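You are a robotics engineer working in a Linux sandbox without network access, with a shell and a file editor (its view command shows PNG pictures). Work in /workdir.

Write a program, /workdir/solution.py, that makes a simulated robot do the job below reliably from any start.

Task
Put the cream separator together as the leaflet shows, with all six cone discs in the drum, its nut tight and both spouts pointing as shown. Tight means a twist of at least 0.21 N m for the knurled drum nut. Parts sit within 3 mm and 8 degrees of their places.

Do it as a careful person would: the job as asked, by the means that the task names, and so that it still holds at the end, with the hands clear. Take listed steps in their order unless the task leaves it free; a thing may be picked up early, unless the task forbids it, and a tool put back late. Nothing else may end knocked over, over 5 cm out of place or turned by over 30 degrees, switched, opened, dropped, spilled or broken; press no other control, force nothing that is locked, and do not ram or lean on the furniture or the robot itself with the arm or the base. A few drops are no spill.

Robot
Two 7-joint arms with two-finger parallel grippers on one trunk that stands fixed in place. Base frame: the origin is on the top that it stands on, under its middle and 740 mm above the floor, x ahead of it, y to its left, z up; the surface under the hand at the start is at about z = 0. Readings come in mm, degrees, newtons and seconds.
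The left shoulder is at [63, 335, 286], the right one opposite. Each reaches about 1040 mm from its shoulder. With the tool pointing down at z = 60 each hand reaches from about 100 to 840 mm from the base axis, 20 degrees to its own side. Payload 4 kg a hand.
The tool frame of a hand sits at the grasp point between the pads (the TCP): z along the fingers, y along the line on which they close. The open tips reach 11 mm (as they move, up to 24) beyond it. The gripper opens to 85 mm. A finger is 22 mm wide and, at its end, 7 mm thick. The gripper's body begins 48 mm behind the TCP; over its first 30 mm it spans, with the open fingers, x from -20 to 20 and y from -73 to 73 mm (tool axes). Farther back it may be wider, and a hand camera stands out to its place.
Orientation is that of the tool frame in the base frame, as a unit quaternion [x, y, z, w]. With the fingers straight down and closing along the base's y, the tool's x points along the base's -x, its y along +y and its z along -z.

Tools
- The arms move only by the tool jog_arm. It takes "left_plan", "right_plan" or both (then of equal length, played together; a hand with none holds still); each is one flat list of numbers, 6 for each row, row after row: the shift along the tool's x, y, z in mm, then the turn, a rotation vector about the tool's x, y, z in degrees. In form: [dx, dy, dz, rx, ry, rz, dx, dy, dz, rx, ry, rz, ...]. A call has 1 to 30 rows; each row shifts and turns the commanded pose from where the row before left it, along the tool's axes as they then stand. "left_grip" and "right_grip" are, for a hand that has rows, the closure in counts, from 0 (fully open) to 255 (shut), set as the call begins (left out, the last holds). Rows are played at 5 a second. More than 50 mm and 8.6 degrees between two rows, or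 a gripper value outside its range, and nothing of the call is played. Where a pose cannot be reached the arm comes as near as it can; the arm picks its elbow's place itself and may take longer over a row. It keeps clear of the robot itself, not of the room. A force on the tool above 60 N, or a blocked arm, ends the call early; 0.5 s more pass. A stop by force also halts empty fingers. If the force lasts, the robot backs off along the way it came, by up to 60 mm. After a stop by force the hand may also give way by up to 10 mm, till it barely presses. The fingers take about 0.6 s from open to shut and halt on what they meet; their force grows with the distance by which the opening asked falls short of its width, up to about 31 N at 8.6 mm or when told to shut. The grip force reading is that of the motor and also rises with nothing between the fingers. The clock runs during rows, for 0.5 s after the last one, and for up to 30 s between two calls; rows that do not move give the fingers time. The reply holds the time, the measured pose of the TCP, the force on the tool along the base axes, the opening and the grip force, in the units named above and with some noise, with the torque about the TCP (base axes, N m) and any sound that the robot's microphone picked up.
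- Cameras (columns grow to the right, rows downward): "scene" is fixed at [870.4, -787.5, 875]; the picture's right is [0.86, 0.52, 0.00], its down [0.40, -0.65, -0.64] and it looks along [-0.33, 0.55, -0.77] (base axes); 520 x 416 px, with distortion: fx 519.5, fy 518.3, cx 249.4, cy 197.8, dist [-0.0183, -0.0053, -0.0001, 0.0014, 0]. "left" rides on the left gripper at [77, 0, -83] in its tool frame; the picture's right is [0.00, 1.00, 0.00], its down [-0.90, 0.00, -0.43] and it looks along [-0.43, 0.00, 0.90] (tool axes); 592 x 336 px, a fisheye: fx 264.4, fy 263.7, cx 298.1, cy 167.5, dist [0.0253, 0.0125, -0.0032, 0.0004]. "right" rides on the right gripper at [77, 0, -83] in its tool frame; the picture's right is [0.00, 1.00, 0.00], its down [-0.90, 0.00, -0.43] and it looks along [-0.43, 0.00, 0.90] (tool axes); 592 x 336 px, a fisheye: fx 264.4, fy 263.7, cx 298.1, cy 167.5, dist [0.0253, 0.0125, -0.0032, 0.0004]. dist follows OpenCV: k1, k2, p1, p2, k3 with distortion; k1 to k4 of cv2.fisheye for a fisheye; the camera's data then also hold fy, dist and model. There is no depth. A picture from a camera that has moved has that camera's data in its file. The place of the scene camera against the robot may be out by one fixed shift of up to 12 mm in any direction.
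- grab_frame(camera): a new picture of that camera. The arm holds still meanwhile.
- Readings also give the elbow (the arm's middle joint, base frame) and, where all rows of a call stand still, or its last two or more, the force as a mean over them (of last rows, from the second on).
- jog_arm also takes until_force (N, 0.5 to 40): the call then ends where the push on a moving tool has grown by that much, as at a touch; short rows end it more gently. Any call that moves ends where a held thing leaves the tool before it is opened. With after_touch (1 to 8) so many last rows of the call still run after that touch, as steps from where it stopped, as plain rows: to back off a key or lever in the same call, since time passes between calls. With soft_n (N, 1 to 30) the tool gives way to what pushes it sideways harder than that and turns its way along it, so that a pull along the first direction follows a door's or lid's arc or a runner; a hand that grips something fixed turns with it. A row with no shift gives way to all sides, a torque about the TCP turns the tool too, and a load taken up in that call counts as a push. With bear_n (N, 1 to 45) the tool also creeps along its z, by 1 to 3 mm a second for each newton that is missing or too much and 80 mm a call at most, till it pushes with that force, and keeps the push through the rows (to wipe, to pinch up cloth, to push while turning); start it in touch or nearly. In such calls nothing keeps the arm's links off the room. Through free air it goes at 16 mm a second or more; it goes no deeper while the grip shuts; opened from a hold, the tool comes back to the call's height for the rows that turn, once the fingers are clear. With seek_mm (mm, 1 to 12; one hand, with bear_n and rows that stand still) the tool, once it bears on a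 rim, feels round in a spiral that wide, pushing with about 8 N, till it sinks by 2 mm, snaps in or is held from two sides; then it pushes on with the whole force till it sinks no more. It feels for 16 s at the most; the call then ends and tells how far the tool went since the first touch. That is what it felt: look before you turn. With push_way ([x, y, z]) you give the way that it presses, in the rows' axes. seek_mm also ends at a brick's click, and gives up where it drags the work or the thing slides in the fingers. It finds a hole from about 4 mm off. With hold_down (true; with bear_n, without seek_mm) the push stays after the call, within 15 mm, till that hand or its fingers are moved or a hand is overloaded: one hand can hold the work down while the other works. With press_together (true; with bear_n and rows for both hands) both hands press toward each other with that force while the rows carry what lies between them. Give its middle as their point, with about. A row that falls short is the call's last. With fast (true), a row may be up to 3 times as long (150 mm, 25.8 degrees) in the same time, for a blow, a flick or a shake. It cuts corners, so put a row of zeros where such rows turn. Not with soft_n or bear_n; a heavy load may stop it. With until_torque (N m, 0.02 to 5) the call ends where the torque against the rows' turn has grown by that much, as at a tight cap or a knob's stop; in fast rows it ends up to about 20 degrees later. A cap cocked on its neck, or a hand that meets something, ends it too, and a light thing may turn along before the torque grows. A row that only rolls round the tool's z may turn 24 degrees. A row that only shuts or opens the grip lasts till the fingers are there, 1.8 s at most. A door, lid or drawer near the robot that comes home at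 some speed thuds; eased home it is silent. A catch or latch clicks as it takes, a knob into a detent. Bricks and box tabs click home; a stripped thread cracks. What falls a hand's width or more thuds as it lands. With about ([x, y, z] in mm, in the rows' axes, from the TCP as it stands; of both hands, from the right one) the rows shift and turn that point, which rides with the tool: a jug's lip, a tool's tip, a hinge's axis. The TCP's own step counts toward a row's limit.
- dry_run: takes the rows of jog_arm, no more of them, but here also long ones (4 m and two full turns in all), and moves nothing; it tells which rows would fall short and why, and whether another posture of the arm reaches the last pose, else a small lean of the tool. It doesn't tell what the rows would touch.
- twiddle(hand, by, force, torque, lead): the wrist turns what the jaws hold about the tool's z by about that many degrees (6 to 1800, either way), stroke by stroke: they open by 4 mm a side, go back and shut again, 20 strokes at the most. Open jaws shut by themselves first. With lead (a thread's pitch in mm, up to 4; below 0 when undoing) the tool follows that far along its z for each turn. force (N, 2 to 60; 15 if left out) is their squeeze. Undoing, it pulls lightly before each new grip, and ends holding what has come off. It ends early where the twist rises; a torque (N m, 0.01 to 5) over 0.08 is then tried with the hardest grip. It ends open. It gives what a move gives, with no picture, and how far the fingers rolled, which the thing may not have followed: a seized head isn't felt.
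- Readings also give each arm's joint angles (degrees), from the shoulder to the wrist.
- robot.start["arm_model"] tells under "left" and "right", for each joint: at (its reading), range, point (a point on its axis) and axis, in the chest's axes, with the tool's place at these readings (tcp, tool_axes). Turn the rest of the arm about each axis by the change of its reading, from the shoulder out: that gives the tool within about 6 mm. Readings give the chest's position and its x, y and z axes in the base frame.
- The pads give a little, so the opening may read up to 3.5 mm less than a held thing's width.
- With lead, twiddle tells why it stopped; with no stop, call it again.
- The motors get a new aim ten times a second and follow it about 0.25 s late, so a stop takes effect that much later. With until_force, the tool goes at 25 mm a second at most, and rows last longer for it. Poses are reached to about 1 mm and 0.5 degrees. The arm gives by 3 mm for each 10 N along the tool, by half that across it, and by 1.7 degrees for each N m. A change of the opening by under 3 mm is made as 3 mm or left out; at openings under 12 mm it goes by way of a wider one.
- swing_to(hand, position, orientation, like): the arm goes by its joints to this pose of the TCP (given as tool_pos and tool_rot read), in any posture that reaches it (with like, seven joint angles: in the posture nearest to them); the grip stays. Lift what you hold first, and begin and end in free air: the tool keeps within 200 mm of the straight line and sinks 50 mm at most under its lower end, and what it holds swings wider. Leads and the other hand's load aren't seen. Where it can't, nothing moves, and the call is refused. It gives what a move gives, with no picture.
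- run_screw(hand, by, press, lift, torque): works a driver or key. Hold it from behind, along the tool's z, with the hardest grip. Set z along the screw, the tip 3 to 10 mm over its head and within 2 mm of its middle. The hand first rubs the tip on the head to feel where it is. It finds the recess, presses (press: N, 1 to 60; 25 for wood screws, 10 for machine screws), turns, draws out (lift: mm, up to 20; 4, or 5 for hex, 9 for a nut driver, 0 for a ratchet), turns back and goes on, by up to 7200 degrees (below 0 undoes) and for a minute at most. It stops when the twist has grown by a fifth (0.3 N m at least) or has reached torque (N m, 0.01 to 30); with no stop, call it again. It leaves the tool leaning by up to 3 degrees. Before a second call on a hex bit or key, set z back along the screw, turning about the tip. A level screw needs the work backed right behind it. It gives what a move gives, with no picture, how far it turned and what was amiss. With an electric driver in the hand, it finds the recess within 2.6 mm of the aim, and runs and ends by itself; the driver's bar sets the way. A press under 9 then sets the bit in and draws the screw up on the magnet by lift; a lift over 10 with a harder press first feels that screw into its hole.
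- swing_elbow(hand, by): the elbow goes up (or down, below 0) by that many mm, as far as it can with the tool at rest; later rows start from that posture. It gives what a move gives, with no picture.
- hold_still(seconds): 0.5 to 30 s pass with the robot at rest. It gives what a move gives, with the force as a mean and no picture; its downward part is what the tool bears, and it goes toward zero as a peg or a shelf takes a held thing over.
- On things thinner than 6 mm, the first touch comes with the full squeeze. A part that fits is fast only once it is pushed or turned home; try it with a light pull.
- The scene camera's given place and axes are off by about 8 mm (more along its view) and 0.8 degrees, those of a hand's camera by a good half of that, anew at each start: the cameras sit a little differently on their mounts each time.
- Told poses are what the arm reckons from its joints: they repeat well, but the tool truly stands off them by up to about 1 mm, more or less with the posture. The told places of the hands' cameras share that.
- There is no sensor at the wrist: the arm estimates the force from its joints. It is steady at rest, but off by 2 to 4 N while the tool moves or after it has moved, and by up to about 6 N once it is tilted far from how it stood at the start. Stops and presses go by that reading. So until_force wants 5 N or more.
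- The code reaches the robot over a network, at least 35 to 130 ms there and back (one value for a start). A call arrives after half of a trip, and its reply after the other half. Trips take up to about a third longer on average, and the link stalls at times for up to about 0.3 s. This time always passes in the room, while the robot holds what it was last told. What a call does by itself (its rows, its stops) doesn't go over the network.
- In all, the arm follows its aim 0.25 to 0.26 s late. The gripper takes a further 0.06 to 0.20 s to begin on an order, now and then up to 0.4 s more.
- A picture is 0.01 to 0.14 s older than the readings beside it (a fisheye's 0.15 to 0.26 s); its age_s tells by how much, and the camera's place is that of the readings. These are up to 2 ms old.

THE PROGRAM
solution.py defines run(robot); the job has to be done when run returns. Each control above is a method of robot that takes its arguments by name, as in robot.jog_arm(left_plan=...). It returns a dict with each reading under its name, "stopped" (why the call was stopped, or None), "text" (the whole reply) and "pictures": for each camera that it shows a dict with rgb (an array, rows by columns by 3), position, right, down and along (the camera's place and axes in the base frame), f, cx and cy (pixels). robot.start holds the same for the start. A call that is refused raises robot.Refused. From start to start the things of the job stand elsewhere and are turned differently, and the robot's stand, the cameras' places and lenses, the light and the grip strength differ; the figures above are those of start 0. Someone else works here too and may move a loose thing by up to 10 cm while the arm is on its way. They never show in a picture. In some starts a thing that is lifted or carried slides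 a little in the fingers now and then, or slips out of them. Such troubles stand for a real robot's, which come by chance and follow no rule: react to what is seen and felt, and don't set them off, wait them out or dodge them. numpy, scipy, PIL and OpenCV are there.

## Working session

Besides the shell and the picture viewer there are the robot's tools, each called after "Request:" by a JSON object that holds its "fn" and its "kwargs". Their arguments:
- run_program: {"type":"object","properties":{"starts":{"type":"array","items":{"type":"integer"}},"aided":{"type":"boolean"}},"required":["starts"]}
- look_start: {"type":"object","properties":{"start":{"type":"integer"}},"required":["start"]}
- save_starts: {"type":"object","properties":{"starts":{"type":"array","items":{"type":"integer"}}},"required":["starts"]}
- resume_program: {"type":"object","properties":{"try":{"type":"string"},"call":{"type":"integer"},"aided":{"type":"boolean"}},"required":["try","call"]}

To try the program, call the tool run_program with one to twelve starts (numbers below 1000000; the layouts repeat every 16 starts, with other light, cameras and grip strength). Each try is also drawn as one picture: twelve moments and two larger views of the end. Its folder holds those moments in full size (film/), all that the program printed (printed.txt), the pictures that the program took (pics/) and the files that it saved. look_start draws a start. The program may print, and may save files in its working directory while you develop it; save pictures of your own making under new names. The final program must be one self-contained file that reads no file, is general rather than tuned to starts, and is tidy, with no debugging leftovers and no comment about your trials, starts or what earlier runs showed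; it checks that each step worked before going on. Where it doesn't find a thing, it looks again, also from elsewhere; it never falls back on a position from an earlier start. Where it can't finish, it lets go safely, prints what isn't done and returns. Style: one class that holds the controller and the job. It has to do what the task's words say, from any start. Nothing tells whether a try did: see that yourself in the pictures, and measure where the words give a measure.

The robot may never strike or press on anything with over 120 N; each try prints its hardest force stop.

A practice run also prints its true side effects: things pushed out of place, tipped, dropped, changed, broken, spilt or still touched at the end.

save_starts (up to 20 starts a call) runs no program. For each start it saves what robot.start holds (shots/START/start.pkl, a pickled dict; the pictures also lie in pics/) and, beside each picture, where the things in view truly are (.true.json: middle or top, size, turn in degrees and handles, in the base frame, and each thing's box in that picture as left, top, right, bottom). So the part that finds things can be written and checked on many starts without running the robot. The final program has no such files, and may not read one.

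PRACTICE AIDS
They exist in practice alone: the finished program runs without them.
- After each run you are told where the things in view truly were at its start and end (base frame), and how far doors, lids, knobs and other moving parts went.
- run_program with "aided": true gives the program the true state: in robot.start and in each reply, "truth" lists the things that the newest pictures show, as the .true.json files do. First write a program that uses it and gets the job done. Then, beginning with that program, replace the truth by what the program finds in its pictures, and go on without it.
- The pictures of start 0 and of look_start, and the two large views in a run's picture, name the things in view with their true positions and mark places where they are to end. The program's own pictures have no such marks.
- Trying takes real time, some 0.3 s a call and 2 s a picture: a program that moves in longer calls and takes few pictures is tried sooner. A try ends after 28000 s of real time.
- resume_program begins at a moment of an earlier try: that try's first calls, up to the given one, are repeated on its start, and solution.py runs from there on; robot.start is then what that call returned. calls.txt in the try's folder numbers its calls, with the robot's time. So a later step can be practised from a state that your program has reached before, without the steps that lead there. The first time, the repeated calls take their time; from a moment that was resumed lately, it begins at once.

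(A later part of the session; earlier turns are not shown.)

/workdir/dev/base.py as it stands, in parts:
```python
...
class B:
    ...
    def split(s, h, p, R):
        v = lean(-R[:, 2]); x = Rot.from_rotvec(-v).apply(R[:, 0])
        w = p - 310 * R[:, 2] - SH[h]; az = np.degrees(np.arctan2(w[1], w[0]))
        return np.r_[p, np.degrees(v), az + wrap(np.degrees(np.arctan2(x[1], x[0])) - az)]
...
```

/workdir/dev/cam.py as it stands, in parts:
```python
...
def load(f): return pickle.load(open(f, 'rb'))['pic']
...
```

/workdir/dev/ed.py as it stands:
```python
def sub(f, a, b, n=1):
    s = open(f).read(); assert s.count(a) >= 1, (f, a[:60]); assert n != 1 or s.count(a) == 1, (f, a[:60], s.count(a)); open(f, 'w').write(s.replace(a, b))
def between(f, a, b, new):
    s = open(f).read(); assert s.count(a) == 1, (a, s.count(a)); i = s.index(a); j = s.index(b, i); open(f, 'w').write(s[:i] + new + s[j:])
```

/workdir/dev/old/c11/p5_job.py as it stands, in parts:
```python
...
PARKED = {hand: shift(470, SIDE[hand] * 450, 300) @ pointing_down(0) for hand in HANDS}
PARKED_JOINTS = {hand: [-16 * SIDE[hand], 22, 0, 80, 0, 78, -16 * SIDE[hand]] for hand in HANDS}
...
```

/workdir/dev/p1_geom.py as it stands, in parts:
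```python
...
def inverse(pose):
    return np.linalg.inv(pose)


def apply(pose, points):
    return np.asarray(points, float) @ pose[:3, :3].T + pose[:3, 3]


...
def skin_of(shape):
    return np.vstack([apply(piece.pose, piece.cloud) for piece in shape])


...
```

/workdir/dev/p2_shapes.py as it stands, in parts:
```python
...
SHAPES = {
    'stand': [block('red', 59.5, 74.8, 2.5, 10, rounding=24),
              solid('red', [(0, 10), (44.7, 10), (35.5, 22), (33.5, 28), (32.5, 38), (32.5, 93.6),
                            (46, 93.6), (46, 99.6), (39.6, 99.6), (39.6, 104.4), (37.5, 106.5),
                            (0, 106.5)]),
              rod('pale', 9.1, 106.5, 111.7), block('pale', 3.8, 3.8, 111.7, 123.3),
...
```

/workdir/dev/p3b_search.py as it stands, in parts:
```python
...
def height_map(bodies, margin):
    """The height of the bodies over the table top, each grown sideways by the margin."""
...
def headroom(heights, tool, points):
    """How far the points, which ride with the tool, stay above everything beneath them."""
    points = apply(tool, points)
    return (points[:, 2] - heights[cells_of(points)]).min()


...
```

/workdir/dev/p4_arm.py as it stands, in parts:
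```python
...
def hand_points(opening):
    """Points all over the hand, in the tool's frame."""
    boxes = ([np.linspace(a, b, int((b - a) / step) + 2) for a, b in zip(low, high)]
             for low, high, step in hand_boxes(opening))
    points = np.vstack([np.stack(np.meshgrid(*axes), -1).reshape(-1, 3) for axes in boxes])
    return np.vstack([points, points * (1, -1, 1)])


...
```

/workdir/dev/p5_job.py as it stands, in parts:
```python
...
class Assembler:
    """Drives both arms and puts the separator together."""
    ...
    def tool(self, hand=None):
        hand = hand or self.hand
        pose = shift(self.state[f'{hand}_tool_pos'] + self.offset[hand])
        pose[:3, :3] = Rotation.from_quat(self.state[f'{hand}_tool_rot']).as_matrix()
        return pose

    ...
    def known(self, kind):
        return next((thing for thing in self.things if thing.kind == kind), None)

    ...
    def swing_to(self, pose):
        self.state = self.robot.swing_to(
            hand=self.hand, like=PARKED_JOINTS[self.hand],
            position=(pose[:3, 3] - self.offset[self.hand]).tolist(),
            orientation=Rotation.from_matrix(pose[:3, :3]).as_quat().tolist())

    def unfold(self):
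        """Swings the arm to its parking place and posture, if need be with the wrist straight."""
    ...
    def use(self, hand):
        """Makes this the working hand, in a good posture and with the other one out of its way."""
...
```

```bash
cd /workdir; for s in 212; do echo == $s; grep -v "^  fit\|row F" runs/062_start$s/log.txt | cut -c1-230 | sed -n 6,75p; done
```

```text
== 212
  cal left 0.61 offset [-1.82  0.32 -0.58] [ 2.61 -2.04  4.22] [0.15 0.14 0.01] [519.2 -85.6   0. ] z[ 0. -0.] yaw 90.1 []
== snap 30 t=62.4 cpu=43 survey
  INJECT surprise 100
  stand 0.78 d [ 0.2 -0.1 -0.1] drift [0. 0.] yaw 90.2 []
  push short -0.2 off [ 0.1 -0.9 -0.2] F [0.5, 1.0, 1.8] n 34
  shut 8.7
  stand 0.76 d [  0.6 -11.    0. ] drift [0. 0.] yaw 89.4 []
  slid [-2.96 79.76 -0.01] -0.6760392929179204
== snap 41 t=115.1 cpu=44 injected
-- 0 crank
  room 0
  plan left merit 52.8 wide 26 grip 7.9/21 lean 90 [425.9 136.   42.3] z[-26.9   0.7] yaw -1.4
  moved 1.1  loc p0043_l_crank []
  push short -0.7 off [-0.8  0.7 -0.7] F [-0.2, 1.4, 0.9] n 45
  shut 8.1
  picked l pos [428.7, 136.3, 74.8] open 8.1 29.4 q [25, 49, 7, 83, -13, 75, -10] elb -1 n 48
   ![51] stopped in row 9 (left hand): touch
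  push short 91.4 off [ 1.1  0.4 91.4] F [0.1, 3.4, 0.5] n 51
  stand 0.72 d [-4.  79.2 -0.2] drift [0. 0.] yaw 89.2 []
Trying again: the crank met something on its way down.
  trouble l pos [472.8, 448.6, 300.6] open 8.1 29.8 q [-52, 26, -56, 85, -157, -79, 175] elb -25 n 56
    []
== snap 56 t=149.7 cpu=46 trouble
  unfold l pos [472.8, 448.6, 300.6] open 8.1 29.8 q [-52, 26, -56, 85, -157, -79, 175] elb -25 n 56
Trying again: it found no way there; nothing moved.
  trouble l pos [758.2, 417.9, 493.3] open 8.1 29.9 q [-58, 33, -72, 85, -123, -18, 147] elb -49 n 59
    []
== snap 59 t=153.4 cpu=46 trouble
  unfold l pos [758.2, 417.9, 493.3] open 8.1 29.9 q [-58, 33, -72, 85, -123, -18, 147] elb -49 n 59
Trying again: it found no way there; nothing moved.
  trouble l pos [769.8, 375.0, 566.8] open 8.1 29.8 q [-59, 34, -74, 85, -118, -3, 143] elb -54 n 62
    []
== snap 62 t=157.3 cpu=46 trouble
   ![64] left hand out of reach, approached as far as the arm can: row 1
  unfold l pos [471.9, 450.9, 301.4] open 8.1 30.1 q [-55, 28, -60, 85, -155, -80, 173] elb -30 n 64
Trying again: it found no way there; nothing moved.
  trouble l pos [757.9, 414.4, 499.6] open 8.1 29.6 q [-60, 36, -77, 85, -118, -19, 144] elb -61 n 67
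    []
== snap 67 t=166.6 cpu=46 trouble
  unfold l pos [757.9, 414.4, 499.6] open 8.1 29.6 q [-60, 36, -77, 85, -118, -19, 144] elb -61 n 67
Trying again: it found no way there; nothing moved.
  trouble l pos [767.6, 375.2, 590.0] open 8.1 30.3 q [-60, 34, -74, 85, -90, 0, 114] elb -53 n 71
    []
== snap 71 t=176.6 cpu=46 trouble
   ![73] left hand out of reach, approached as far as the arm can: row 1
  unfold l pos [462.3, 448.1, 297.8] open 8.1 29.4 q [-54, 28, -59, 86, -155, -81, 174] elb -29 n 73
Trying again: it found no way there; nothing moved.
  trouble l pos [757.5, 407.2, 490.0] open 8.1 29.3 q [-59, 36, -76, 85, -119, -19, 145] elb -61 n 76
    []
== snap 76 t=185.6 cpu=46 trouble
  unfold l pos [757.5, 407.2, 490.0] open 8.1 29.3 q [-59, 36, -76, 85, -119, -19, 145] elb -61 n 76
   ![79] stopped (left hand): the force on the tool passed its limit at 76 N (the readings are from after the stop); the commanded pose is now the measured one
Trying again: it found no way there; nothing moved.
  trouble l pos [765.3, 369.2, 600.9] open 8.1 29.5 q [-59, 32, -68, 85, -101, 8, 126] elb -43 n 80
    []
== snap 80 t=197.7 cpu=46 trouble
  unfold l pos [515.6, 472.3, 364.0] open 8.1 29.9 q [-32, 18, -15, 75, -1, 79, 11] elb -4 n 81
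  unfolded l pos [472.1, 449.7, 300.3] open 8.1 29.6 q [-32, 19, -22, 86, 7, 76, 9] elb -4 n 82
-- 0 crank
  room 80
  stand 0.67 d [ 0.5 -0.3  0.2] drift [ 0.3 -0.2] yaw 89.3 []
  push short -0.3 off [-0.1 -0.6 -0.3] F [0.8, -1.4, -0.2] n 86
  shut 8.7
  stand 0.63 d [-0.8  1.4 -0.1] drift [0. 0.] yaw 89.2 []
Trying again: the stand needed more room.
  trouble l pos [472.5, 449.7, 300.4] open 8.1 29.2 q [-32, 19, -22, 86, 7, 76, 9] elb -4 n 92
    []
== snap 92 t=223.5 cpu=46 trouble
-- 0 crank
  room 0
```

```bash
cd /workdir/dev; sed -n 1,120p p4_arm.py; sed -n 160,240p p4_arm.py
```

```text
# ---------------------------------------------------------------------------------- the arms

HANDS = ('right', 'left')
OTHER = {'right': 'left', 'left': 'right'}
SIDE = {'right': -1, 'left': 1}
SHOULDER = {hand: np.array([62, 335 * SIDE[hand], 286.0]) for hand in HANDS}
UPPER_ARM, FOREARM, HAND = 421, 314, 310
WIDEST, MM_PER_COUNT = 85.3, 0.3345
PARKED = {hand: shift(470, SIDE[hand] * 450, 300) @ pointing_down(0) for hand in HANDS}
PARKED_JOINTS = {hand: [-16 * SIDE[hand], 22, 0, 80, 0, 78, -16 * SIDE[hand]] for hand in HANDS}
FELL_SHORT = ('out of reach', 'would meet', 'was blocked', 'leant on')


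def elbow_for(hand, tool):
    """The highest place of the elbow for a tool pose, and the wrist's place."""
    wrist = tool[:3, 3] - HAND * tool[:3, 2]
    span = wrist - SHOULDER[hand]
    length = norm(span)
    along = min((length ** 2 + UPPER_ARM ** 2 - FOREARM ** 2) / (2 * length), UPPER_ARM)
    upward = unit(Z - span * span[2] / length ** 2)
    return (SHOULDER[hand] + along * span / length + np.sqrt(UPPER_ARM ** 2 - along ** 2) * upward,
            wrist)


def slack(hand, tool):
    """How far the arm stays within its limits at a tool pose, roughly in degrees."""
    elbow, wrist = elbow_for(hand, tool)
    length = norm(wrist - SHOULDER[hand])
    forearm = (wrist - elbow) @ tool[:3, :3]
    bend = angle_between(forearm, Z)
    twisted = abs(bearing(forearm)) if tool[2, 2] < -0.75 else 0
    from_trunk = max(wrist[0], abs(wrist[1]) - 100) - 170
    from_other_arm = min(SIDE[hand] * wrist[1], SIDE[hand] * tool[1, 3]) + 250
    return min(min(724 - length, length - 260, from_trunk, from_other_arm) / 2,
               113 - bend, bend - 12, 160 - twisted)


def twist(hand, tool):
    """How far the wrist is twisted. Under a steep lean, much twist lowers the elbow."""
    elbow, wrist = elbow_for(hand, tool)
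    return abs(bearing((wrist - elbow) @ tool[:3, :3]))


def lean_of(tool):
    return angle_between(tool[:3, 2], -Z)


def outward(hand, place):
    """The bearing of a place from the shoulder: the yaw at which the wrist is least twisted."""
    return bearing(place - SHOULDER[hand])


def within_reach(hand, tool, limit):
    """The tool's pose, drawn into the arm's range by up to limit if it lies beyond."""
    for _ in range(limit // 3):
        if slack(hand, tool) > 0:
            break
        toward = SHOULDER[hand] + 480 * heading(outward(hand, tool[:3, 3])) - tool[:3, 3]
        tool = shift(3 * unit(toward * (1, 1, 0))) @ tool
    return tool


def straight_way(hand, start, goal, step):
    """Poses from start to goal, one for each row; the wrist turns the way round that it can."""
    def coordinates(tool):
        lean = swing(-Z, tool[:3, 2])
        middle = outward(hand, elbow_for(hand, tool)[1])
        yaw = bearing((turn(-lean) @ tool)[:3, 0])
        return np.r_[tool[:3, 3], lean, middle + wrap(yaw - middle)]

    first = coordinates(start)
    change = coordinates(goal) - first
    turning = norm(change[3:6]) + abs(change[6])
    count = max(1, int(np.ceil(max(norm(change[:3]) / step, turning / 8.2))))
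    return [shift(c[:3]) @ turn(c[3:6]) @ pointing_down(c[6])
            for c in first + np.outer(np.arange(1, count + 1) / count, change)]


def way_over(hand, start, goal, heights, points):
    """Poses that lead the tool, and the points that ride with it, over a height map to the goal."""
    way = [start, *straight_way(hand, start, goal, 44)]
    needed = np.array([pose[2, 3] + 22 - headroom(heights, pose, points) for pose in way])
    needed = np.maximum(needed, np.maximum(np.r_[needed[1:], 0], np.r_[0, needed[:-1]]))
    needed = np.maximum(needed, [pose[2, 3] for pose in way])
    levels = np.minimum(np.maximum.accumulate(needed), np.maximum.accumulate(needed[::-1])[::-1])
    way = [within_reach(hand, raised(pose, level - pose[2, 3]), 12)
           for pose, level in zip(way, levels)]
    if np.abs(way[-1] - goal).max() > 0.01:
        way.append(goal)
    return way[1:] if levels[0] < start[2, 3] + 1 else way


def is_passable(hand, way):
    return all(slack(hand, pose) > -2 for pose in way)


def can_get_to(hand, tool, heights):
    """Whether an open hand can come to a pose from its parking place, and so go back too."""
    return is_passable(hand, way_over(hand, PARKED[hand], tool, heights, hand_points(85)))


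def rows_along(poses):
    return [np.r_[change[:3, 3], rotation_vector(change)]
            for change in (inverse(a) @ b for a, b in zip(poses, poses[1:]))]


def rolls(angle):
    """Rows that turn the tool about its own axis."""
    count = int(abs(angle) // 20) + 1
    return [np.r_[0, 0, 0, 0, 0, angle / count]] * count


def arm_room(heights, hand, tool):
    """How far the underside of the upper arm and the forearm stays above a height map."""
    elbow, wrist = elbow_for(hand, tool)
    upper, lower = np.linspace(SHOULDER[hand], elbow, 24)[4:], np.linspace(elbow, wrist, 12)
    return headroom(heights, shift(-58 * Z), np.vstack([upper, lower]))

    come = apply(between, hand_points(min(openings)))
    return (any(fouls(opening, holding, 3) for opening in openings)
            or any(fouls(held_width + play, come, 3) for play in (0, 12)))
```

```bash
cd /workdir/runs; grep -l "no way there" */log.txt; for r in 046 049 054 057 058; do for f in ${r}_start*/log.txt; do awk -v f=$f '/survey/{s=1} s&&/  unfold /{print f, $0}' $f | sed 's/open.*q/q/' | cut -c1-130; done; done | head -70
```

```text
050_start132/log.txt
062_start212/log.txt
062_start216/log.txt
046_start104/log.txt   unfold r pos [468.8, -449.9, 300.9] q [19, 21, 51, 88, -16, 78, 33] elb -13 n 51
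046_start107/log.txt   unfold r pos [469.4, -450.3, 300.0] q [-49, 23, -48, 86, 18, 78, -1] elb -17 n 263
049_start114/log.txt   unfold r pos [469.8, -451.0, 299.5] q [-53, 26, -56, 86, 22, 79, -4] elb -24 n 263
049_start115/log.txt   unfold l pos [468.9, 449.5, 299.7] q [-53, 26, -57, 86, -157, -79, 174] elb -25 n 267
049_start117/log.txt   unfold l pos [470.7, 450.0, 300.3] q [-53, 26, -57, 86, -157, -79, 175] elb -26 n 331
049_start120/log.txt   unfold r pos [470.3, -448.7, 301.6] q [19, 20, 50, 88, -16, 78, 32] elb -13 n 50
049_start123/log.txt   unfold l pos [471.4, 448.7, 301.6] q [15, 19, 44, 88, -13, 77, 30] elb -9 n 86
049_start123/log.txt   unfold r pos [471.3, -450.2, 300.4] q [-49, 24, -49, 86, 18, 78, -1] elb -17 n 347
049_start125/log.txt   unfold r pos [467.8, -450.1, 300.3] q [-54, 26, -57, 86, -157, -79, 175] elb -25 n 55
054_start155/log.txt   unfold r pos [469.8, -450.1, 300.1] q [-47, 22, -45, 86, 16, 77, 0] elb -15 n 275
057_start178/log.txt   unfold r pos [470.5, -450.0, 300.5] q [-50, 24, -51, 86, 19, 78, -2] elb -19 n 267
057_start181/log.txt   unfold l pos [469.8, 449.7, 300.5] q [-53, 26, -57, 86, -157, -79, 175] elb -25 n 293
058_start184/log.txt   unfold r pos [469.9, -449.3, 301.4] q [17, 20, 48, 88, -15, 77, 32] elb -11 n 49
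058_start186/log.txt   unfold l pos [469.2, 448.2, 300.2] q [-53, 26, -57, 86, -157, -79, 175] elb -24 n 54
058_start187/log.txt   unfold r pos [470.9, -450.8, 300.0] q [-47, 22, -45, 86, 16, 77, 1] elb -14 n 300
```

```bash
cd /workdir; for s in 216; do echo == $s; grep -v "^  fit\|row F" runs/062_start$s/log.txt | cut -c1-200 | sed -n 18,60p; done; sed -n 50,62p runs/062_start212/calls.txt | cut -c1-300; python3 - <<'E'
import pickle
d=pickle.load(open('/workdir/shots/3/start.pkl','rb'))
print(d['arm_model']['left'])
E
```

```text
== 216
  moved 1.6  loc p0046_r_crank []
  push short -0.4 off [-0.4  0.1 -0.4] F [-0.1, -1.4, -0.3] n 48
  shut 8.0
  picked r pos [439.2, 56.5, 74.8] open 8.0 31.1 q [35, 60, 0, 57, -18, 84, -34] elb 2 n 50
   ![53] stopped in row 10 (right hand): touch
  push short 84.2 off [-0.1  1.6 84.2] F [2.6, -2.0, 4.7] n 53
  stand 0.63 d [10.  76.2  0.2] drift [0. 0.] yaw 83.8 []
Trying again: the crank met something on its way down.
  trouble r pos [469.9, -449.5, 300.0] open 8.0 30.8 q [-53, 26, -56, 86, -158, -79, 175] elb -23 n 58
    []
== snap 58 t=159.9 cpu=52 trouble
  unfold r pos [469.9, -449.5, 300.0] open 8.0 30.8 q [-53, 26, -56, 86, -158, -79, 175] elb -23 n 58
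Trying again: it found no way there; nothing moved.
  trouble r pos [754.8, -421.4, 493.5] open 8.0 31.1 q [-59, 33, -72, 85, -123, -18, 147] elb -50 n 61
    []
== snap 61 t=163.6 cpu=52 trouble
  unfold r pos [754.8, -421.4, 493.5] open 8.0 31.1 q [-59, 33, -72, 85, -123, -18, 147] elb -50 n 61
Trying again: it found no way there; nothing moved.
  trouble r pos [767.6, -377.0, 569.9] open 8.0 30.7 q [-59, 33, -72, 86, -141, -1, 165] elb -50 n 65
    []
== snap 65 t=175.5 cpu=52 trouble
   ![67] right hand out of reach, approached as far as the arm can: row 1
  unfold r pos [467.4, -449.4, 303.5] open 8.0 30.7 q [-56, 29, -64, 85, -153, -82, 170] elb -34 n 67
Trying again: it found no way there; nothing moved.
  trouble r pos [757.0, -396.7, 506.7] open 8.0 30.3 q [-60, 36, -78, 85, -121, -19, 145] elb -63 n 70
    []
== snap 70 t=183.6 cpu=52 trouble
   ![72] right hand out of reach, approached as far as the arm can: row 1
  unfold r pos [471.0, -450.6, 299.0] open 8.0 30.7 q [-53, 26, -57, 86, -157, -78, 175] elb -24 n 72
Trying again: it found no way there; nothing moved.
  trouble r pos [753.5, -420.4, 490.7] open 8.0 30.9 q [-59, 33, -72, 86, -122, -17, 146] elb -50 n 75
    []
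== snap 75 t=191.6 cpu=52 trouble
  unfold r pos [753.5, -420.4, 490.7] open 8.0 30.9 q [-59, 33, -72, 86, -122, -17, 146] elb -50 n 75
  unfolded r pos [469.4, -449.9, 301.0] open 8.0 30.4 q [-1, 17, 20, 88, -5, 75, 22] elb -2 n 79
-- 0 crank
  room 45
  stand 0.74 d [ 1.  -0.6 -0.3] drift [ 0.6 -0.3] yaw 83.3 []
  push short -0.8 off [ 0.7  0.4 -0.8] F [1.2, -1.6, 0.7] n 84
  shut 8.8
  stand 0.72 d [0.8 1.7 0. ] drift [0. 0.] yaw 83.7 []
Trying again: the stand needed more room.
  trouble r pos [469.7, -450.0, 300.6] open 8.0 30.9 q [-1, 17, 20, 88, -5, 75, 22] elb -3 n 91
50 132.3 s swing_elbow
51 134.7 s jog_arm
52 135.7 s jog_arm
53 141.8 s jog_arm
54 144.9 s jog_arm
55 145.0 s grab_frame
56 149.7 s jog_arm
57 153.4 s jog_arm
58 157.3 s jog_arm
59 161.2 s jog_arm
60 162.9 s swing_elbow
61 166.6 s jog_arm
62 170.3 s jog_arm
{'at': [40.19, 30.44, -0.37, 54.2, 0.17, 95.37, 139.52], 'range': [[-175.0, 175.0], [-126.0, 126.0], [-175.0, 175.0], [2.0, 145.0], [-175.0, 175.0], [-117.0, 117.0], [-175.0, 175.0]], 'point': [[60.0, 330.0, -128.3], [63.5, 334.1, 0.0], [149.0, 270.2, 181.4], [226.3, 196.6, 362.8], [380.0, 57.0, 382.3], [460.0, -11.7, 392.2], [459.9, -11.8, 224.7]], 'axis': [[0.0, 0.0, -1.0], [0.6454, 0.7639, 0.0], [0.387, -0.327, 0.8622], [0.6496, 0.7603, -0.0032], [0.7572, -0.6465, 0.0934], [0.6494, 0.7605, -0.0003], [-0.0004, -0.0001, -1.0]], 'slides': [False, False, False, False, False, False, False], 'tcp': [459.8, -11.8, 82.7], 'tool_axes': [[-1.0, 0.0003, 0.0004], [0.0003, 1.0, -0.0001], [-0.0004, -0.0001, -1.0]]}
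```

```bash
cd /workdir/runs; for f in 0[456]*_start*/log.txt; do awk -v f=$f '/survey/{s=1} s&&/  unfold /{l=$0; getline; if ($0 ~ /^   !/) getline; print f, l, substr($0,1,22)}' $f | sed 's/pos \[[^]]*\]//' | cut -c1-150; done | grep -- ", -[0-9]*, -\?[0-9]*\] elb" | head -60
```

```text
043_start89/log.txt   unfold l  open 16.8 0.1 q [10, 19, 38, 88, 168, -76, -151] elb -7 n 302   unfolded l pos [470.
043_start90/log.txt   unfold l  open 16.7 0.1 q [7, 19, 33, 87, 169, -76, -152] elb -5 n 157   unfolded l pos [470.
043_start93/log.txt   unfold l  open 16.6 0.2 q [11, 19, 38, 88, 167, -77, -151] elb -7 n 342   unfolded l pos [470.
045_start96/log.txt   unfold r  open 79.6 0.0 q [129, -20, 135, 88, -165, -76, -175] elb -9 n 99   unfolded r pos [470.
045_start99/log.txt   unfold r  open 19.2 0.0 q [-54, 27, -58, 86, -157, -79, 174] elb -26 n 95   unfolded r pos [470.
049_start115/log.txt   unfold l  open 19.2 0.1 q [-53, 26, -57, 86, -157, -79, 174] elb -25 n 267   unfolded l pos [470.
049_start117/log.txt   unfold l  open 19.4 0.2 q [-53, 26, -57, 86, -157, -79, 175] elb -26 n 331   unfolded l pos [470.
049_start125/log.txt   unfold r  open 19.9 0.1 q [-54, 26, -57, 86, -157, -79, 175] elb -25 n 55   unfolded r pos [469.
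050_start131/log.txt   unfold l  open 19.2 0.1 q [-52, 26, -56, 86, -158, -79, 175] elb -24 n 183   unfolded l pos [470.
050_start132/log.txt   unfold r  open 8.1 40.0 q [-53, 26, -56, 86, -158, -79, 175] elb -24 n 84 Trying again: it found
050_start132/log.txt   unfold r  open 8.1 40.0 q [-53, 26, -56, 86, -158, -79, 175] elb -24 n 85 Trying again: it found
050_start132/log.txt   unfold r  open 8.1 40.0 q [-53, 26, -56, 86, -158, -79, 175] elb -24 n 86 Trying again: it found
050_start132/log.txt   unfold r  open 8.1 40.0 q [-53, 26, -56, 86, -158, -79, 175] elb -24 n 87 Trying again: it found
050_start132/log.txt   unfold r  open 8.1 40.0 q [-53, 26, -56, 86, -158, -79, 175] elb -24 n 88 Trying again: it found
050_start132/log.txt   unfold r  open 8.1 40.0 q [-53, 26, -56, 86, -158, -79, 175] elb -24 n 89 Trying again: it found
050_start132/log.txt   unfold r  open 8.1 40.0 q [-53, 26, -56, 86, -158, -79, 175] elb -24 n 90 Trying again: it found
050_start132/log.txt   unfold r  open 8.1 40.0 q [-53, 26, -56, 86, -158, -79, 175] elb -24 n 91 Trying again: it found
050_start132/log.txt   unfold r  open 8.1 40.0 q [-53, 26, -56, 86, -158, -79, 175] elb -24 n 92 Trying again: it found
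050_start132/log.txt   unfold r  open 8.1 40.0 q [-53, 26, -56, 86, -158, -79, 175] elb -24 n 93 Trying again: it found
050_start132/log.txt   unfold r  open 8.1 40.0 q [-53, 26, -56, 86, -158, -79, 175] elb -24 n 94 Trying again: it found
057_start181/log.txt   unfold l  open 19.2 0.1 q [-53, 26, -57, 86, -157, -79, 175] elb -25 n 293   unfolded l pos [469.
058_start186/log.txt   unfold l  open 19.2 0.1 q [-53, 26, -57, 86, -157, -79, 175] elb -24 n 54   unfolded l pos [469.
062_start212/log.txt   unfold l  open 8.1 29.8 q [-52, 26, -56, 85, -157, -79, 175] elb -25 n 56 Trying again: it found
062_start212/log.txt   unfold l  open 8.1 29.9 q [-58, 33, -72, 85, -123, -18, 147] elb -49 n 59 Trying again: it found
062_start212/log.txt   unfold l  open 8.1 30.1 q [-55, 28, -60, 85, -155, -80, 173] elb -30 n 64 Trying again: it found
062_start212/log.txt   unfold l  open 8.1 29.6 q [-60, 36, -77, 85, -118, -19, 144] elb -61 n 67 Trying again: it found
062_start212/log.txt   unfold l  open 8.1 29.4 q [-54, 28, -59, 86, -155, -81, 174] elb -29 n 73 Trying again: it found
062_start212/log.txt   unfold l  open 8.1 29.3 q [-59, 36, -76, 85, -119, -19, 145] elb -61 n 76 Trying again: it found
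062_start216/log.txt   unfold r  open 8.0 30.8 q [-53, 26, -56, 86, -158, -79, 175] elb -23 n 58 Trying again: it found
062_start216/log.txt   unfold r  open 8.0 31.1 q [-59, 33, -72, 85, -123, -18, 147] elb -50 n 61 Trying again: it found
062_start216/log.txt   unfold r  open 8.0 30.7 q [-56, 29, -64, 85, -153, -82, 170] elb -34 n 67 Trying again: it found
062_start216/log.txt   unfold r  open 8.0 30.7 q [-53, 26, -57, 86, -157, -78, 175] elb -24 n 72 Trying again: it found
062_start216/log.txt   unfold r  open 8.0 30.9 q [-59, 33, -72, 86, -122, -17, 146] elb -50 n 75   unfolded r pos [469.
```

```bash
cd /workdir/dev; python3 - <<'E'
from ed import *
f='p5_job.py'
between(f,"    def swing_to(self, pose):","    def use(self, hand):",'''    def unfold(self):
        """Swings the arm to its parking place and posture, unless that would tip a load over."""
        hand, pose = self.hand, PARKED[self.hand]
        try:
            self.state = self.robot.swing_to(
                hand=hand, like=PARKED_JOINTS[hand],
                position=(pose[:3, 3] - self.offset[hand]).tolist(),
                orientation=Rotation.from_matrix(pose[:3, :3]).as_quat().tolist())
        except self.robot.Refused:
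            if not self.load:
                raise

''')
E
cd ..; for s in 215 220; do echo == $s; grep -v "^  fit\|row F\|^  held\|stopped in row\|^    \[\]" runs/062_start$s/log.txt | cut -c1-170 | sed -n 8,70p; done
```

```text
== 215
  INJECT surprise 100
  stand 0.75 d [ 0.6  0.3 -0.1] drift [0. 0.] yaw 104.9 []
  push short 0.8 off [0.5 0.5 0.8] F [0.2, -1.0, -0.8] n 34
  shut 9.0
  stand 0.75 d [  5.3 -21.9   0. ] drift [0. 0.] yaw 105.5 []
  slid [-18.04  67.74  -0.02] 0.7326480205931176
== snap 41 t=122.5 cpu=45 injected
-- 0 crank
  room 0
  plan left merit 47.7 wide 26 grip 7.9/21 lean 90 [445.8 156.6  42.7] z[-26.9   0.9] yaw -1.8
  moved 0.8  loc p0043_l_crank []
  push short 0.3 off [-0.6 -0.9  0.3] F [0.2, -0.2, -1.4] n 45
  shut 8.0
  picked l pos [446.4, 158.5, 75.2] open 8.0 29.9 q [25, 50, 13, 81, -16, 78, -5] elb -2 n 48
  push short 83.6 off [-0.6  0.1 83.6] F [-0.2, -1.1, 1.2] n 51
  stand 0.72 d [-18.3  67.5  -0. ] drift [0. 0.] yaw 104.2 []
Trying again: the crank met something on its way down.
  trouble l pos [471.5, 450.3, 299.2] open 8.0 30.4 q [-38, 19, -30, 86, 10, 76, 7] elb -7 n 56
== snap 56 t=155.0 cpu=47 trouble
-- 0 crank
  room 40
  stand 0.65 d [-0.1 -0.6 -0. ] drift [-0.1 -0.4] yaw 104.3 []
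  push short -0.3 off [-0.6 -0.2 -0.3] F [0.0, 0.7, 0.4] n 60
  shut 9.0
  stand 0.43 d [-0.6  0.2  0. ] drift [0. 0.] yaw 104.5 []
Trying again: the stand needed more room.
  trouble l pos [471.5, 450.3, 299.1] open 8.0 29.5 q [-38, 19, -30, 86, 10, 76, 7] elb -7 n 67
== snap 67 t=174.9 cpu=47 trouble
-- 0 crank
  room 0
  push short 0.4 off [-0.5  0.7  0.4] F [-1.3, -1.6, 1.6] n 69
  stand 0.64 d [-0.3  3.7  0.9] drift [-0.2  2.2] yaw 104.8 []
  stand 0.64 d [ 0.4 -0.1  0.4] drift [0.1 1.3] yaw 104.9 []
  push short 38.6 off [-10.4  37.2   2.4] F [0.1, -0.9, 0.5] n 76
  push short 0.5 off [0.  0.4 0.5] F [-0.2, -1.9, 8.6] n 78
  stand 0.60 d [ 0.3 -0.4 -0.9] drift [0.2 0.5] yaw 104.9 []
  push short 39.4 off [-10.2  38.1   2.9] F [-0.6, -1.0, -0.5] n 82
  push short 2.1 off [ 0.1 -0.4  2.1] F [-0.5, -2.1, 14.3] n 84
  stand 0.68 d [-0.3  0.2  0.7] drift [-0.1  0.4] yaw 104.8 []
  push short 39.8 off [-9.3 38.7  3.1] F [-0.7, -1.7, 1.3] n 88
  push short 0.2 off [-0.8 -1.4  0.2] F [-0.8, -3.3, 11.0] n 90
  stand 0.66 d [ 0.3 -0.2 -0.7] drift [0.2 0.1] yaw 104.8 []
  push short 39.7 off [-10.6  38.3   2.1] F [-0.7, -0.8, 1.8] n 94
  push short 1.7 off [ 1.  -0.1  1.7] F [-0.1, -2.6, 10.4] n 96
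  stand 0.60 d [ 0.4 -0.1  0.1] drift [0.3 0. ] yaw 104.9 []
  push short 40.2 off [-10.3  38.9   2.5] F [-1.2, -1.8, 0.6] n 100
  push short 1.6 off [ 1.1 -3.2  1.6] F [0.3, -4.6, 8.7] n 102
  stand 0.62 d [-0.  -0.2 -0. ] drift [ 0.2 -0.1] yaw 104.9 []
  push short 39.4 off [-9.8 38.2  3.2] F [-1.0, -1.8, -0.4] n 106
  push short -0.9 off [ 0.2  0.5 -0.9] F [-1.1, -0.9, -1.2] n 108
  stand 0.65 d [-0.7  0.5  0.6] drift [-0.3  0.2] yaw 104.9 []
  push short 32.6 off [-8.2 31.5  0.2] F [0.0, -0.6, -0.5] n 111
  push short 0.2 off [0.2 0.5 0.2] F [-0.4, -1.8, 0.6] n 113
  stand 0.66 d [0.1 0.2 0.2] drift [-0.1  0.2] yaw 104.9 []
  push short 32.2 off [-7.9 31.2 -1.4] F [-0.9, -0.5, -0.4] n 116
  push short 0.7 off [0.4 0.2 0.7] F [-1.2, -1.7, 0.6] n 118
  stand 0.66 d [-0.3  0.   0. ] drift [-0.2  0.2] yaw 104.9 []
  push short 39.0 off [-10.5  37.6  -0.4] F [-1.4, -1.2, 3.0] n 121
  push short -0.2 off [-0.4  0.1 -0.2] F [-1.4, -1.6, 0.2] n 123
  stand 0.65 d [ 0.1 -0.2  0.3] drift [-0.1  0. ] yaw 104.9 []
  push short 33.3 off [-8.8 32.1 -0.8] F [-0.8, -0.9, -1.6] n 126
Trying again: the crank does not go home.
  trouble l pos [462.3, 54.8, 57.0] open 8.0 30.2 q [48, 62, -27, 118, 101, 86, -173] elb -30 n 127
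== 220
  INJECT leave 100
  stand 0.63 d [-0.   0.5 -0.1] drift [0. 0.] yaw 85.9 []
  push short -0.5 off [ 0.2 -0.6 -0.5] F [0.9, -0.3, 2.5] n 34
  shut 8.9
  stand 0.63 d [-0.6 -9.   0. ] drift [0. 0.] yaw 85.3 []
  slid [ 2.84 81.25 -0.05] -0.49378990961056957
== snap 41 t=115.4 cpu=49 injected
-- 0 crank
  room 75
  stand 0.62 d [-0.1 -0.2 -0.1] drift [-0.  -0.1] yaw 85.4 []
  push short 1.3 off [ 0.2 -0.9  1.3] F [-1.3, 0.8, 0.8] n 45
  shut 8.9
  stand 0.60 d [ 0.6  1.2 -0.1] drift [0. 0.] yaw 85.3 []
Trying again: the stand needed more room.
  trouble l pos [469.5, 450.3, 300.3] open 26.3 0.1 q [-3, 16, 17, 88, -5, 75, 21] elb -2 n 53
== snap 53 t=137.3 cpu=49 trouble
-- 0 crank
  room 0
  plan left merit -56.9 wide 26 grip 7.9/21 lean 90 [434.3 239.1  42.6] z[-26.9   0. ] yaw -0.1
  moved 2.1  loc p0055_l_crank []
  push short 0.1 off [-0.8  0.3  0.1] F [1.3, -1.1, 2.2] n 57
  shut 8.1
  picked l pos [435.2, 237.8, 75.3] open 8.1 41.2 q [15, 47, 8, 88, -10, 72, -2] elb -2 n 61
  SET DOWN
  plan right merit 50.9 wide 26 grip 7.9/21 lean 90 [396.9 -20.1  32.6] z[-20.6  17.3] yaw -40.0
  place [400.  -50.   10.7] z[36.8 43.9] yaw 140.0 tilt 90 tool [396.6 -20.2  32.7] z[-20.5  17.3] yaw -39.5
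  push short 7.7 off [-0.1 -0.   7.7] F [-0.1, -1.1, 2.2] n 63
Trying again: the crank needed another grip.
  trouble l pos [396.0, -19.8, 70.7] open 19.2 0.1 q [44, 58, 0, 62, -1, 86, -4] elb 3 n 65
== snap 65 t=153.6 cpu=50 trouble
-- 0 crank
  room 0
  plan right merit 50.9 wide 26 grip 7.9/21 lean 90 [396.9 -20.1  32.6] z[-20.6  17.3] yaw -40.0
  moved 0.8  loc p0068_r_crank []
  push short -0.5 off [-0.4  0.1 -0.5] F [-1.5, 0.5, 1.2] n 70
  shut 8.1
  picked r pos [396.5, -19.9, 64.2] open 8.1 41.7 q [27, 45, 3, 95, -33, 56, -42] elb 0 n 72
  push short -0.2 off [-1.3  0.2 -0.2] F [-0.7, 2.0, 0.1] n 75
  stand 0.62 d [-0.   0.1  0.4] drift [-0.   0.1] yaw 85.3 []
  push short 2.4 off [ 0.   2.5 -0.3] F [-0.7, 3.8, 0.2] n 79
  stand 0.64 d [ 0.2  0.4 -0.1] drift [0.1 0.2] yaw 85.3 []
  check 0.69 [-0.1 -0.3  0.7] z[ 2.2 -0.1] yaw 0.2 misfit 1.4 abs [ 4.6 50.8] p0082_r_crank []
== snap 82 t=185.7 cpu=50 crank
-- 1 drum bottom
  plan right merit 53.3 wide 34 grip 16/57 lean 0 [ 573.4 -399.    81.6] z[-0. -0.] yaw 0.0
  loc p0085_r_drum_bottom []
Trying again: the drum bottom is no longer where it was.
  trouble r pos [572.3, -399.0, 128.5] open 34.0 0.0 q [-16, 39, -13, 86, 10, 56, 0] elb -5 n 85
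== snap 85 t=192.3 cpu=51 trouble
-- 1 drum bottom
  HUNT [ 573. -399.    0.]
  anyhow e18 0.70 [ 524. -481.   32.] tilt 0
  anyhow e10 0.80 [ 524. -481.   32.] tilt 0
  examined 0.80 p0098_r_drum_bottom
  found [ 523.7 -481.2   -0.2] z[0.1 0.1] yaw -0.0 tilt 0 []
  plan right merit 53.2 wide 34 grip 16/57 lean 0 [ 523.9 -481.2   81.3] z[-0.1 -0.1] yaw -30.0
  moved 0.2  loc p0100_r_drum_bottom []
  push short -0.7 off [-0.2 -0.4 -0.7] F [-1.1, -0.1, 2.2] n 102
  shut 15.5
  picked r pos [523.6, -481.3, 113.0] open 15.5 41.8 q [-19, 36, -2, 93, 1, 50, -13] elb -2 n 106
  stand 0.54 d [-0.2 -0.5 -0.2] drift [-0.  -0.2] yaw 85.2 []
  push short 11.8 off [-0.1  0.3 11.8] F [-0.7, 1.7, 1.5] n 110
  push short 1.4 off [-0.1  0.1  1.4] F [-1.9, 1.3, 2.0] n 118
```

```bash
cd /workdir; grep -v "^  fit\|row F\|stopped in row\|^    \[\]" runs/062_start217/log.txt | cut -c1-170 | sed -n 8,60p; echo ...;  grep  "^Trying\|room\|trouble [lr]" runs/062_start217/log.txt | cut -c1-170
```

```text
  INJECT surprise 90
  stand 0.60 d [ 0.3 -0.4 -0. ] drift [0. 0.] yaw 95.7 []
  push short -0.7 off [ 0.1 -0.5 -0.7] F [-1.8, 0.5, 0.9] n 38
  shut 9.0
  stand 0.61 d [  1.3 -19.8   0. ] drift [0. 0.] yaw 95.3 []
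  slid [-6.08 59.39 -0.  ] -0.5032301534953092
== snap 45 t=129.1 cpu=60 injected
-- 0 crank
  room 0
  plan left merit 52.1 wide 26 grip 7.9/21 lean 90 [466.2  47.   42.7] z[-26.9   0.1] yaw -0.3
  moved 0.9  loc p0047_l_crank []
  push short 0.1 off [-0.7  0.1  0.1] F [-1.6, -0.4, 2.9] n 49
  shut 8.0
  picked l pos [465.2, 48.5, 76.4] open 8.0 35.4 q [12, 61, -32, 64, 12, 82, -40] elb -25 n 51
  push short 65.8 off [ 0.2 -0.7 65.8] F [-1.4, 1.5, -3.8] n 53
  stand 0.66 d [-6.1 60.3  0.1] drift [0. 0.] yaw 95.3 []
Trying again: the crank met something on its way down.
  trouble l pos [470.1, 450.2, 301.1] open 8.0 34.9 q [-27, 17, -14, 87, 4, 75, 12] elb -2 n 58
== snap 58 t=157.7 cpu=63 trouble
-- 0 crank
  room 0
  push short -0.0 off [ 0.9 -0.2 -0. ] F [-0.6, 2.7, -4.3] n 60
  held 0.57 d [ 1.6 -1.3 -2.4] [-0.1  0.4  0. ] open 8.0 p0061_l_crank [] [501.6 -27.4  80.1]
  stand 0.60 d [ 0.9 -0.7  0.1] drift [ 0.6 -0.4] yaw 95.2 []
  held 0.59 d [ 0.1  0.1 -0.3] [0.  0.1 0. ] open 8.0 p0064_l_crank [] [504.  -36.6  76.6]
  stand 0.59 d [-0.1  0.1  0. ] drift [ 0.3 -0.2] yaw 95.3 []
  push short 36.0 off [-2.7 35.9  1.5] F [-3.2, 2.9, -2.4] n 67
  push short -0.9 off [-0.  -0.4 -0.9] F [-0.7, -0.8, -1.2] n 69
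  held 0.56 d [ 0.1 -0.1 -0.2] [-0.  0. -0.] open 8.0 p0070_l_crank [] [502.8 -29.4  76.9]
  stand 0.61 d [-0.1 -0.2 -0.1] drift [ 0.1 -0.2] yaw 95.2 []
  push short 36.2 off [-1.9 36.2  2.1] F [-3.0, 2.1, -2.5] n 73
  push short 0.4 off [-0.1 -0.5  0.4] F [-0.9, -0.7, 1.7] n 75
  held 0.56 d [ 0.1 -0.  -0.2] [-0.   0.1 -0. ] open 8.0 p0076_l_crank [] [503.9 -29.7  76.9]
  stand 0.58 d [-0.   0.2 -0. ] drift [ 0.1 -0. ] yaw 95.3 []
  push short 36.4 off [-1.5 36.4  3. ] F [-4.0, 2.4, -2.7] n 79
  push short -1.5 off [ 0.1  1.  -1.5] F [-0.4, -1.1, -0.9] n 81
  held 0.56 d [ 0.   0.  -0.2] [ 0.   0.1 -0. ] open 8.0 p0082_l_crank [] [502.3 -28.   77.2]
  stand 0.60 d [ 0.2 -0.2  0.1] drift [ 0.2 -0.1] yaw 95.2 []
  push short 36.0 off [-2.4 35.9  1.3] F [-1.9, 3.0, -2.8] n 85
  push short -1.4 off [ 0.4  1.1 -1.4] F [-2.3, 1.3, -3.5] n 87
  held 0.56 d [ 0.1  0.  -0.2] [ 0. -0.  0.] open 8.0 p0088_l_crank [] [504.5 -28.1  77. ]
  stand 0.60 d [ 0.1  0.3 -0.2] drift [0.2 0.1] yaw 95.3 []
  push short 35.3 off [-3.5 35.1  1.8] F [-3.1, 3.0, -2.8] n 91
  push short 0.4 off [ 0.2 -0.3  0.4] F [-0.3, -2.4, -1.8] n 93
  held 0.56 d [ 0.  -0.  -0.1] [-0.   0.1 -0. ] open 8.0 p0094_l_crank [] [502.3 -29.3  77.5]
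  stand 0.59 d [-0.  -0.3  0.2] drift [ 0.1 -0.1] yaw 95.3 []
  push short 36.5 off [-1.7 36.5  2.5] F [-2.4, 4.0, -2.7] n 97
  push short -0.0 off [-1.  -1.3 -0. ] F [-4.1, -1.8, 1.6] n 99
  held 0.57 d [ 0.1  0.  -0.2] [0.  0.1 0. ] open 8.0 p0100_l_crank [] [504.3 -30.3  77.4]
  stand 0.60 d [-0.1  0.3 -0.1] drift [0.  0.1] yaw 95.3 []
  push short 36.3 off [-0.7 36.4  2.6] F [-2.4, 3.3, -2.2] n 103
  push short -1.1 off [-0.2  0.7 -1.1] F [2.0, 0.3, -0.6] n 105
  held 0.55 d [-0.  -0.  -0.2] [-0.   0.3 -0. ] open 8.0 p0106_l_crank [] [500.6 -28.4  77.1]
...
  room 0
Trying again: the crank met something on its way down.
  trouble l pos [470.1, 450.2, 301.1] open 8.0 34.9 q [-27, 17, -14, 87, 4, 75, 12] elb -2 n 58
  room 0
Trying again: the crank does not go home.
  trouble l pos [481.3, -19.1, 50.6] open 8.0 34.8 q [58, 60, -14, 112, 105, 72, -168] elb -8 n 123
  room 0
Trying again: the crank does not go home.
  trouble l pos [482.4, -23.6, 51.2] open 8.0 34.8 q [56, 59, -16, 113, 106, 71, -167] elb -8 n 183
  room 0
Trying again: the crank does not go home.
  trouble l pos [481.4, -22.9, 51.6] open 8.0 35.1 q [54, 57, -18, 113, 105, 69, -164] elb -11 n 243
  room 0
Trying again: the crank does not go home.
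  trouble l pos [483.1, -21.7, 51.5] open 8.0 35.0 q [52, 57, -19, 112, 103, 67, -161] elb -11 n 303
  room 0
Trying again: the crank does not go home.
  trouble l pos [482.4, -24.7, 51.8] open 8.0 34.9 q [51, 55, -20, 111, 103, 65, -159] elb -12 n 363
  room 0
Trying again: the crank does not go home.
  trouble l pos [482.9, -24.6, 51.4] open 8.0 34.8 q [50, 55, -20, 112, 104, 64, -158] elb -12 n 423
  room 25
Trying again: the stand needed more room.
  trouble l pos [467.0, 453.1, 298.4] open 8.0 34.2 q [-37, 19, -28, 87, 9, 76, 7] elb -6 n 437
  room 30
Trying again: the stand needed more room.
  trouble l pos [467.0, 453.1, 298.4] open 8.0 34.8 q [-37, 19, -28, 87, 9, 76, 7] elb -6 n 449
  room 0
```

```bash
cd /workdir/dev; export OMP_NUM_THREADS=1 OPENBLAS_NUM_THREADS=1; sed -n 127,138p p4_arm.py; cat > t67.py <<'E'
exec(open('t60.py').read().split("if __name__")[0])
np.set_printoptions(suppress=True,precision=1)
for f in sorted(glob.glob('/workdir/runs/062_start215/p00[789]*crank.pkl')):
    d=pickle.load(open(f,'rb')); b=Assembler(SimpleNamespace(start=d['read'])); vars(b).update(d['world']); b.fitted=[]
    hood=b.known('drum hood'); P=apply(b.tool(),hand_points(8)); sk=apply(hood.pose,skin_of(SHAPES['drum hood']))
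    loc=apply(inverse(b.tool()),sk)
    k=np.argmax(np.where((loc[:,2]<-48)&(np.abs(loc[:,1])<45),loc[:,0],-999))
    print(f[-20:],b.tool()[:3,3],[round(headroom(height_map([(SHAPES['drum hood'],hood.pose)],m),np.eye(4),P),1) for m in (0,3,6,16)],hood.pose[:3,3],loc[k],d['read']['left_force'])
E
python3 t67.py; grep -n "'drum hood'" -A2 p2_shapes.py | head; ls ../runs/062_start215/film
```

```text
def hand_boxes(opening):
    """Boxes round one half of the hand, camera and wrist: two corners and a spacing of points."""
    tip, half = tip_reach(opening), opening / 2
    return [((-11, half, tip - 12), (11, half + 7, tip), 5),
            ((-14, half, tip - 30), (14, half + 15, tip - 12), 9),
            ((-20, half, -48), (20, half + 28, tip - 30), 13),
            ((-20, 0, -78), (20, 50 + 0.27 * opening, -48), 14),
            ((40, 0, -100), (92, 15, -66), 15),
            ((-40, 0, -100), (40, 40, -78), 16), ((-44, 0, -310), (44, 44, -140), 30)]


@functools.lru_cache(32)
15/p0070_l_crank.pkl [460.2  59.8  56.5] [np.float64(14.2), np.float64(14.1), np.float64(9.0), np.float64(9.0)] [355.3  36.8   0.1] [-49.8  -4.  -77.3] [-1.3, -1.6, 1.6]
15/p0073_l_crank.pkl [461.5  52.9  56.3] [np.float64(14.1), np.float64(8.9), np.float64(8.9), np.float64(8.8)] [355.3  36.8   0.1] [-49.5 -11.  -76.9] [-0.4, -3.8, 13.6]
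15/p0079_l_crank.pkl [459.6  62.4  56.9] [np.float64(14.0), np.float64(8.8), np.float64(8.8), np.float64(8.8)] [355.3  36.8   0.1] [-49.7  -1.4 -77.5] [-0.2, -1.9, 8.6]
15/p0085_l_crank.pkl [460.8  61.5  56.4] [np.float64(14.2), np.float64(14.1), np.float64(9.1), np.float64(8.9)] [355.3  36.8   0.1] [-50.4  -2.5 -78.2] [-0.5, -2.1, 14.3]
15/p0091_l_crank.pkl [458.2  60.3  57.2] [np.float64(13.9), np.float64(8.8), np.float64(8.8), np.float64(8.7)] [355.3  36.8   0.1] [-48.8  -3.  -75.9] [-0.8, -3.3, 11.0]
15/p0097_l_crank.pkl [461.9  61.8  57.6] [np.float64(14.0), np.float64(14.0), np.float64(14.0), np.float64(8.9)] [355.3  36.8   0.1] [-50.8  -2.4 -79.4] [-0.1, -2.6, 10.4]
33:    'drum hood': [solid('pale', [(26, 0), (29.1, 0), (29.1, 28.8), (15.6, 45.3), (15.6, 49.2),
34-                                  (8.6, 49.2), (8.6, 45), (12, 45), (26, 27)])],
35-    'drum nut': [solid('yellow', [(8.3, 0), (14.1, 0), (14.1, 12), (8.3, 12)])],
00_0s.png
01_22s.png
02_39s.png
03_64s.png
04_108s.png
05_129s.png
06_147s.png
07_175s.png
08_195s.png
09_229s.png
10_255s.png
11_289s.png
```

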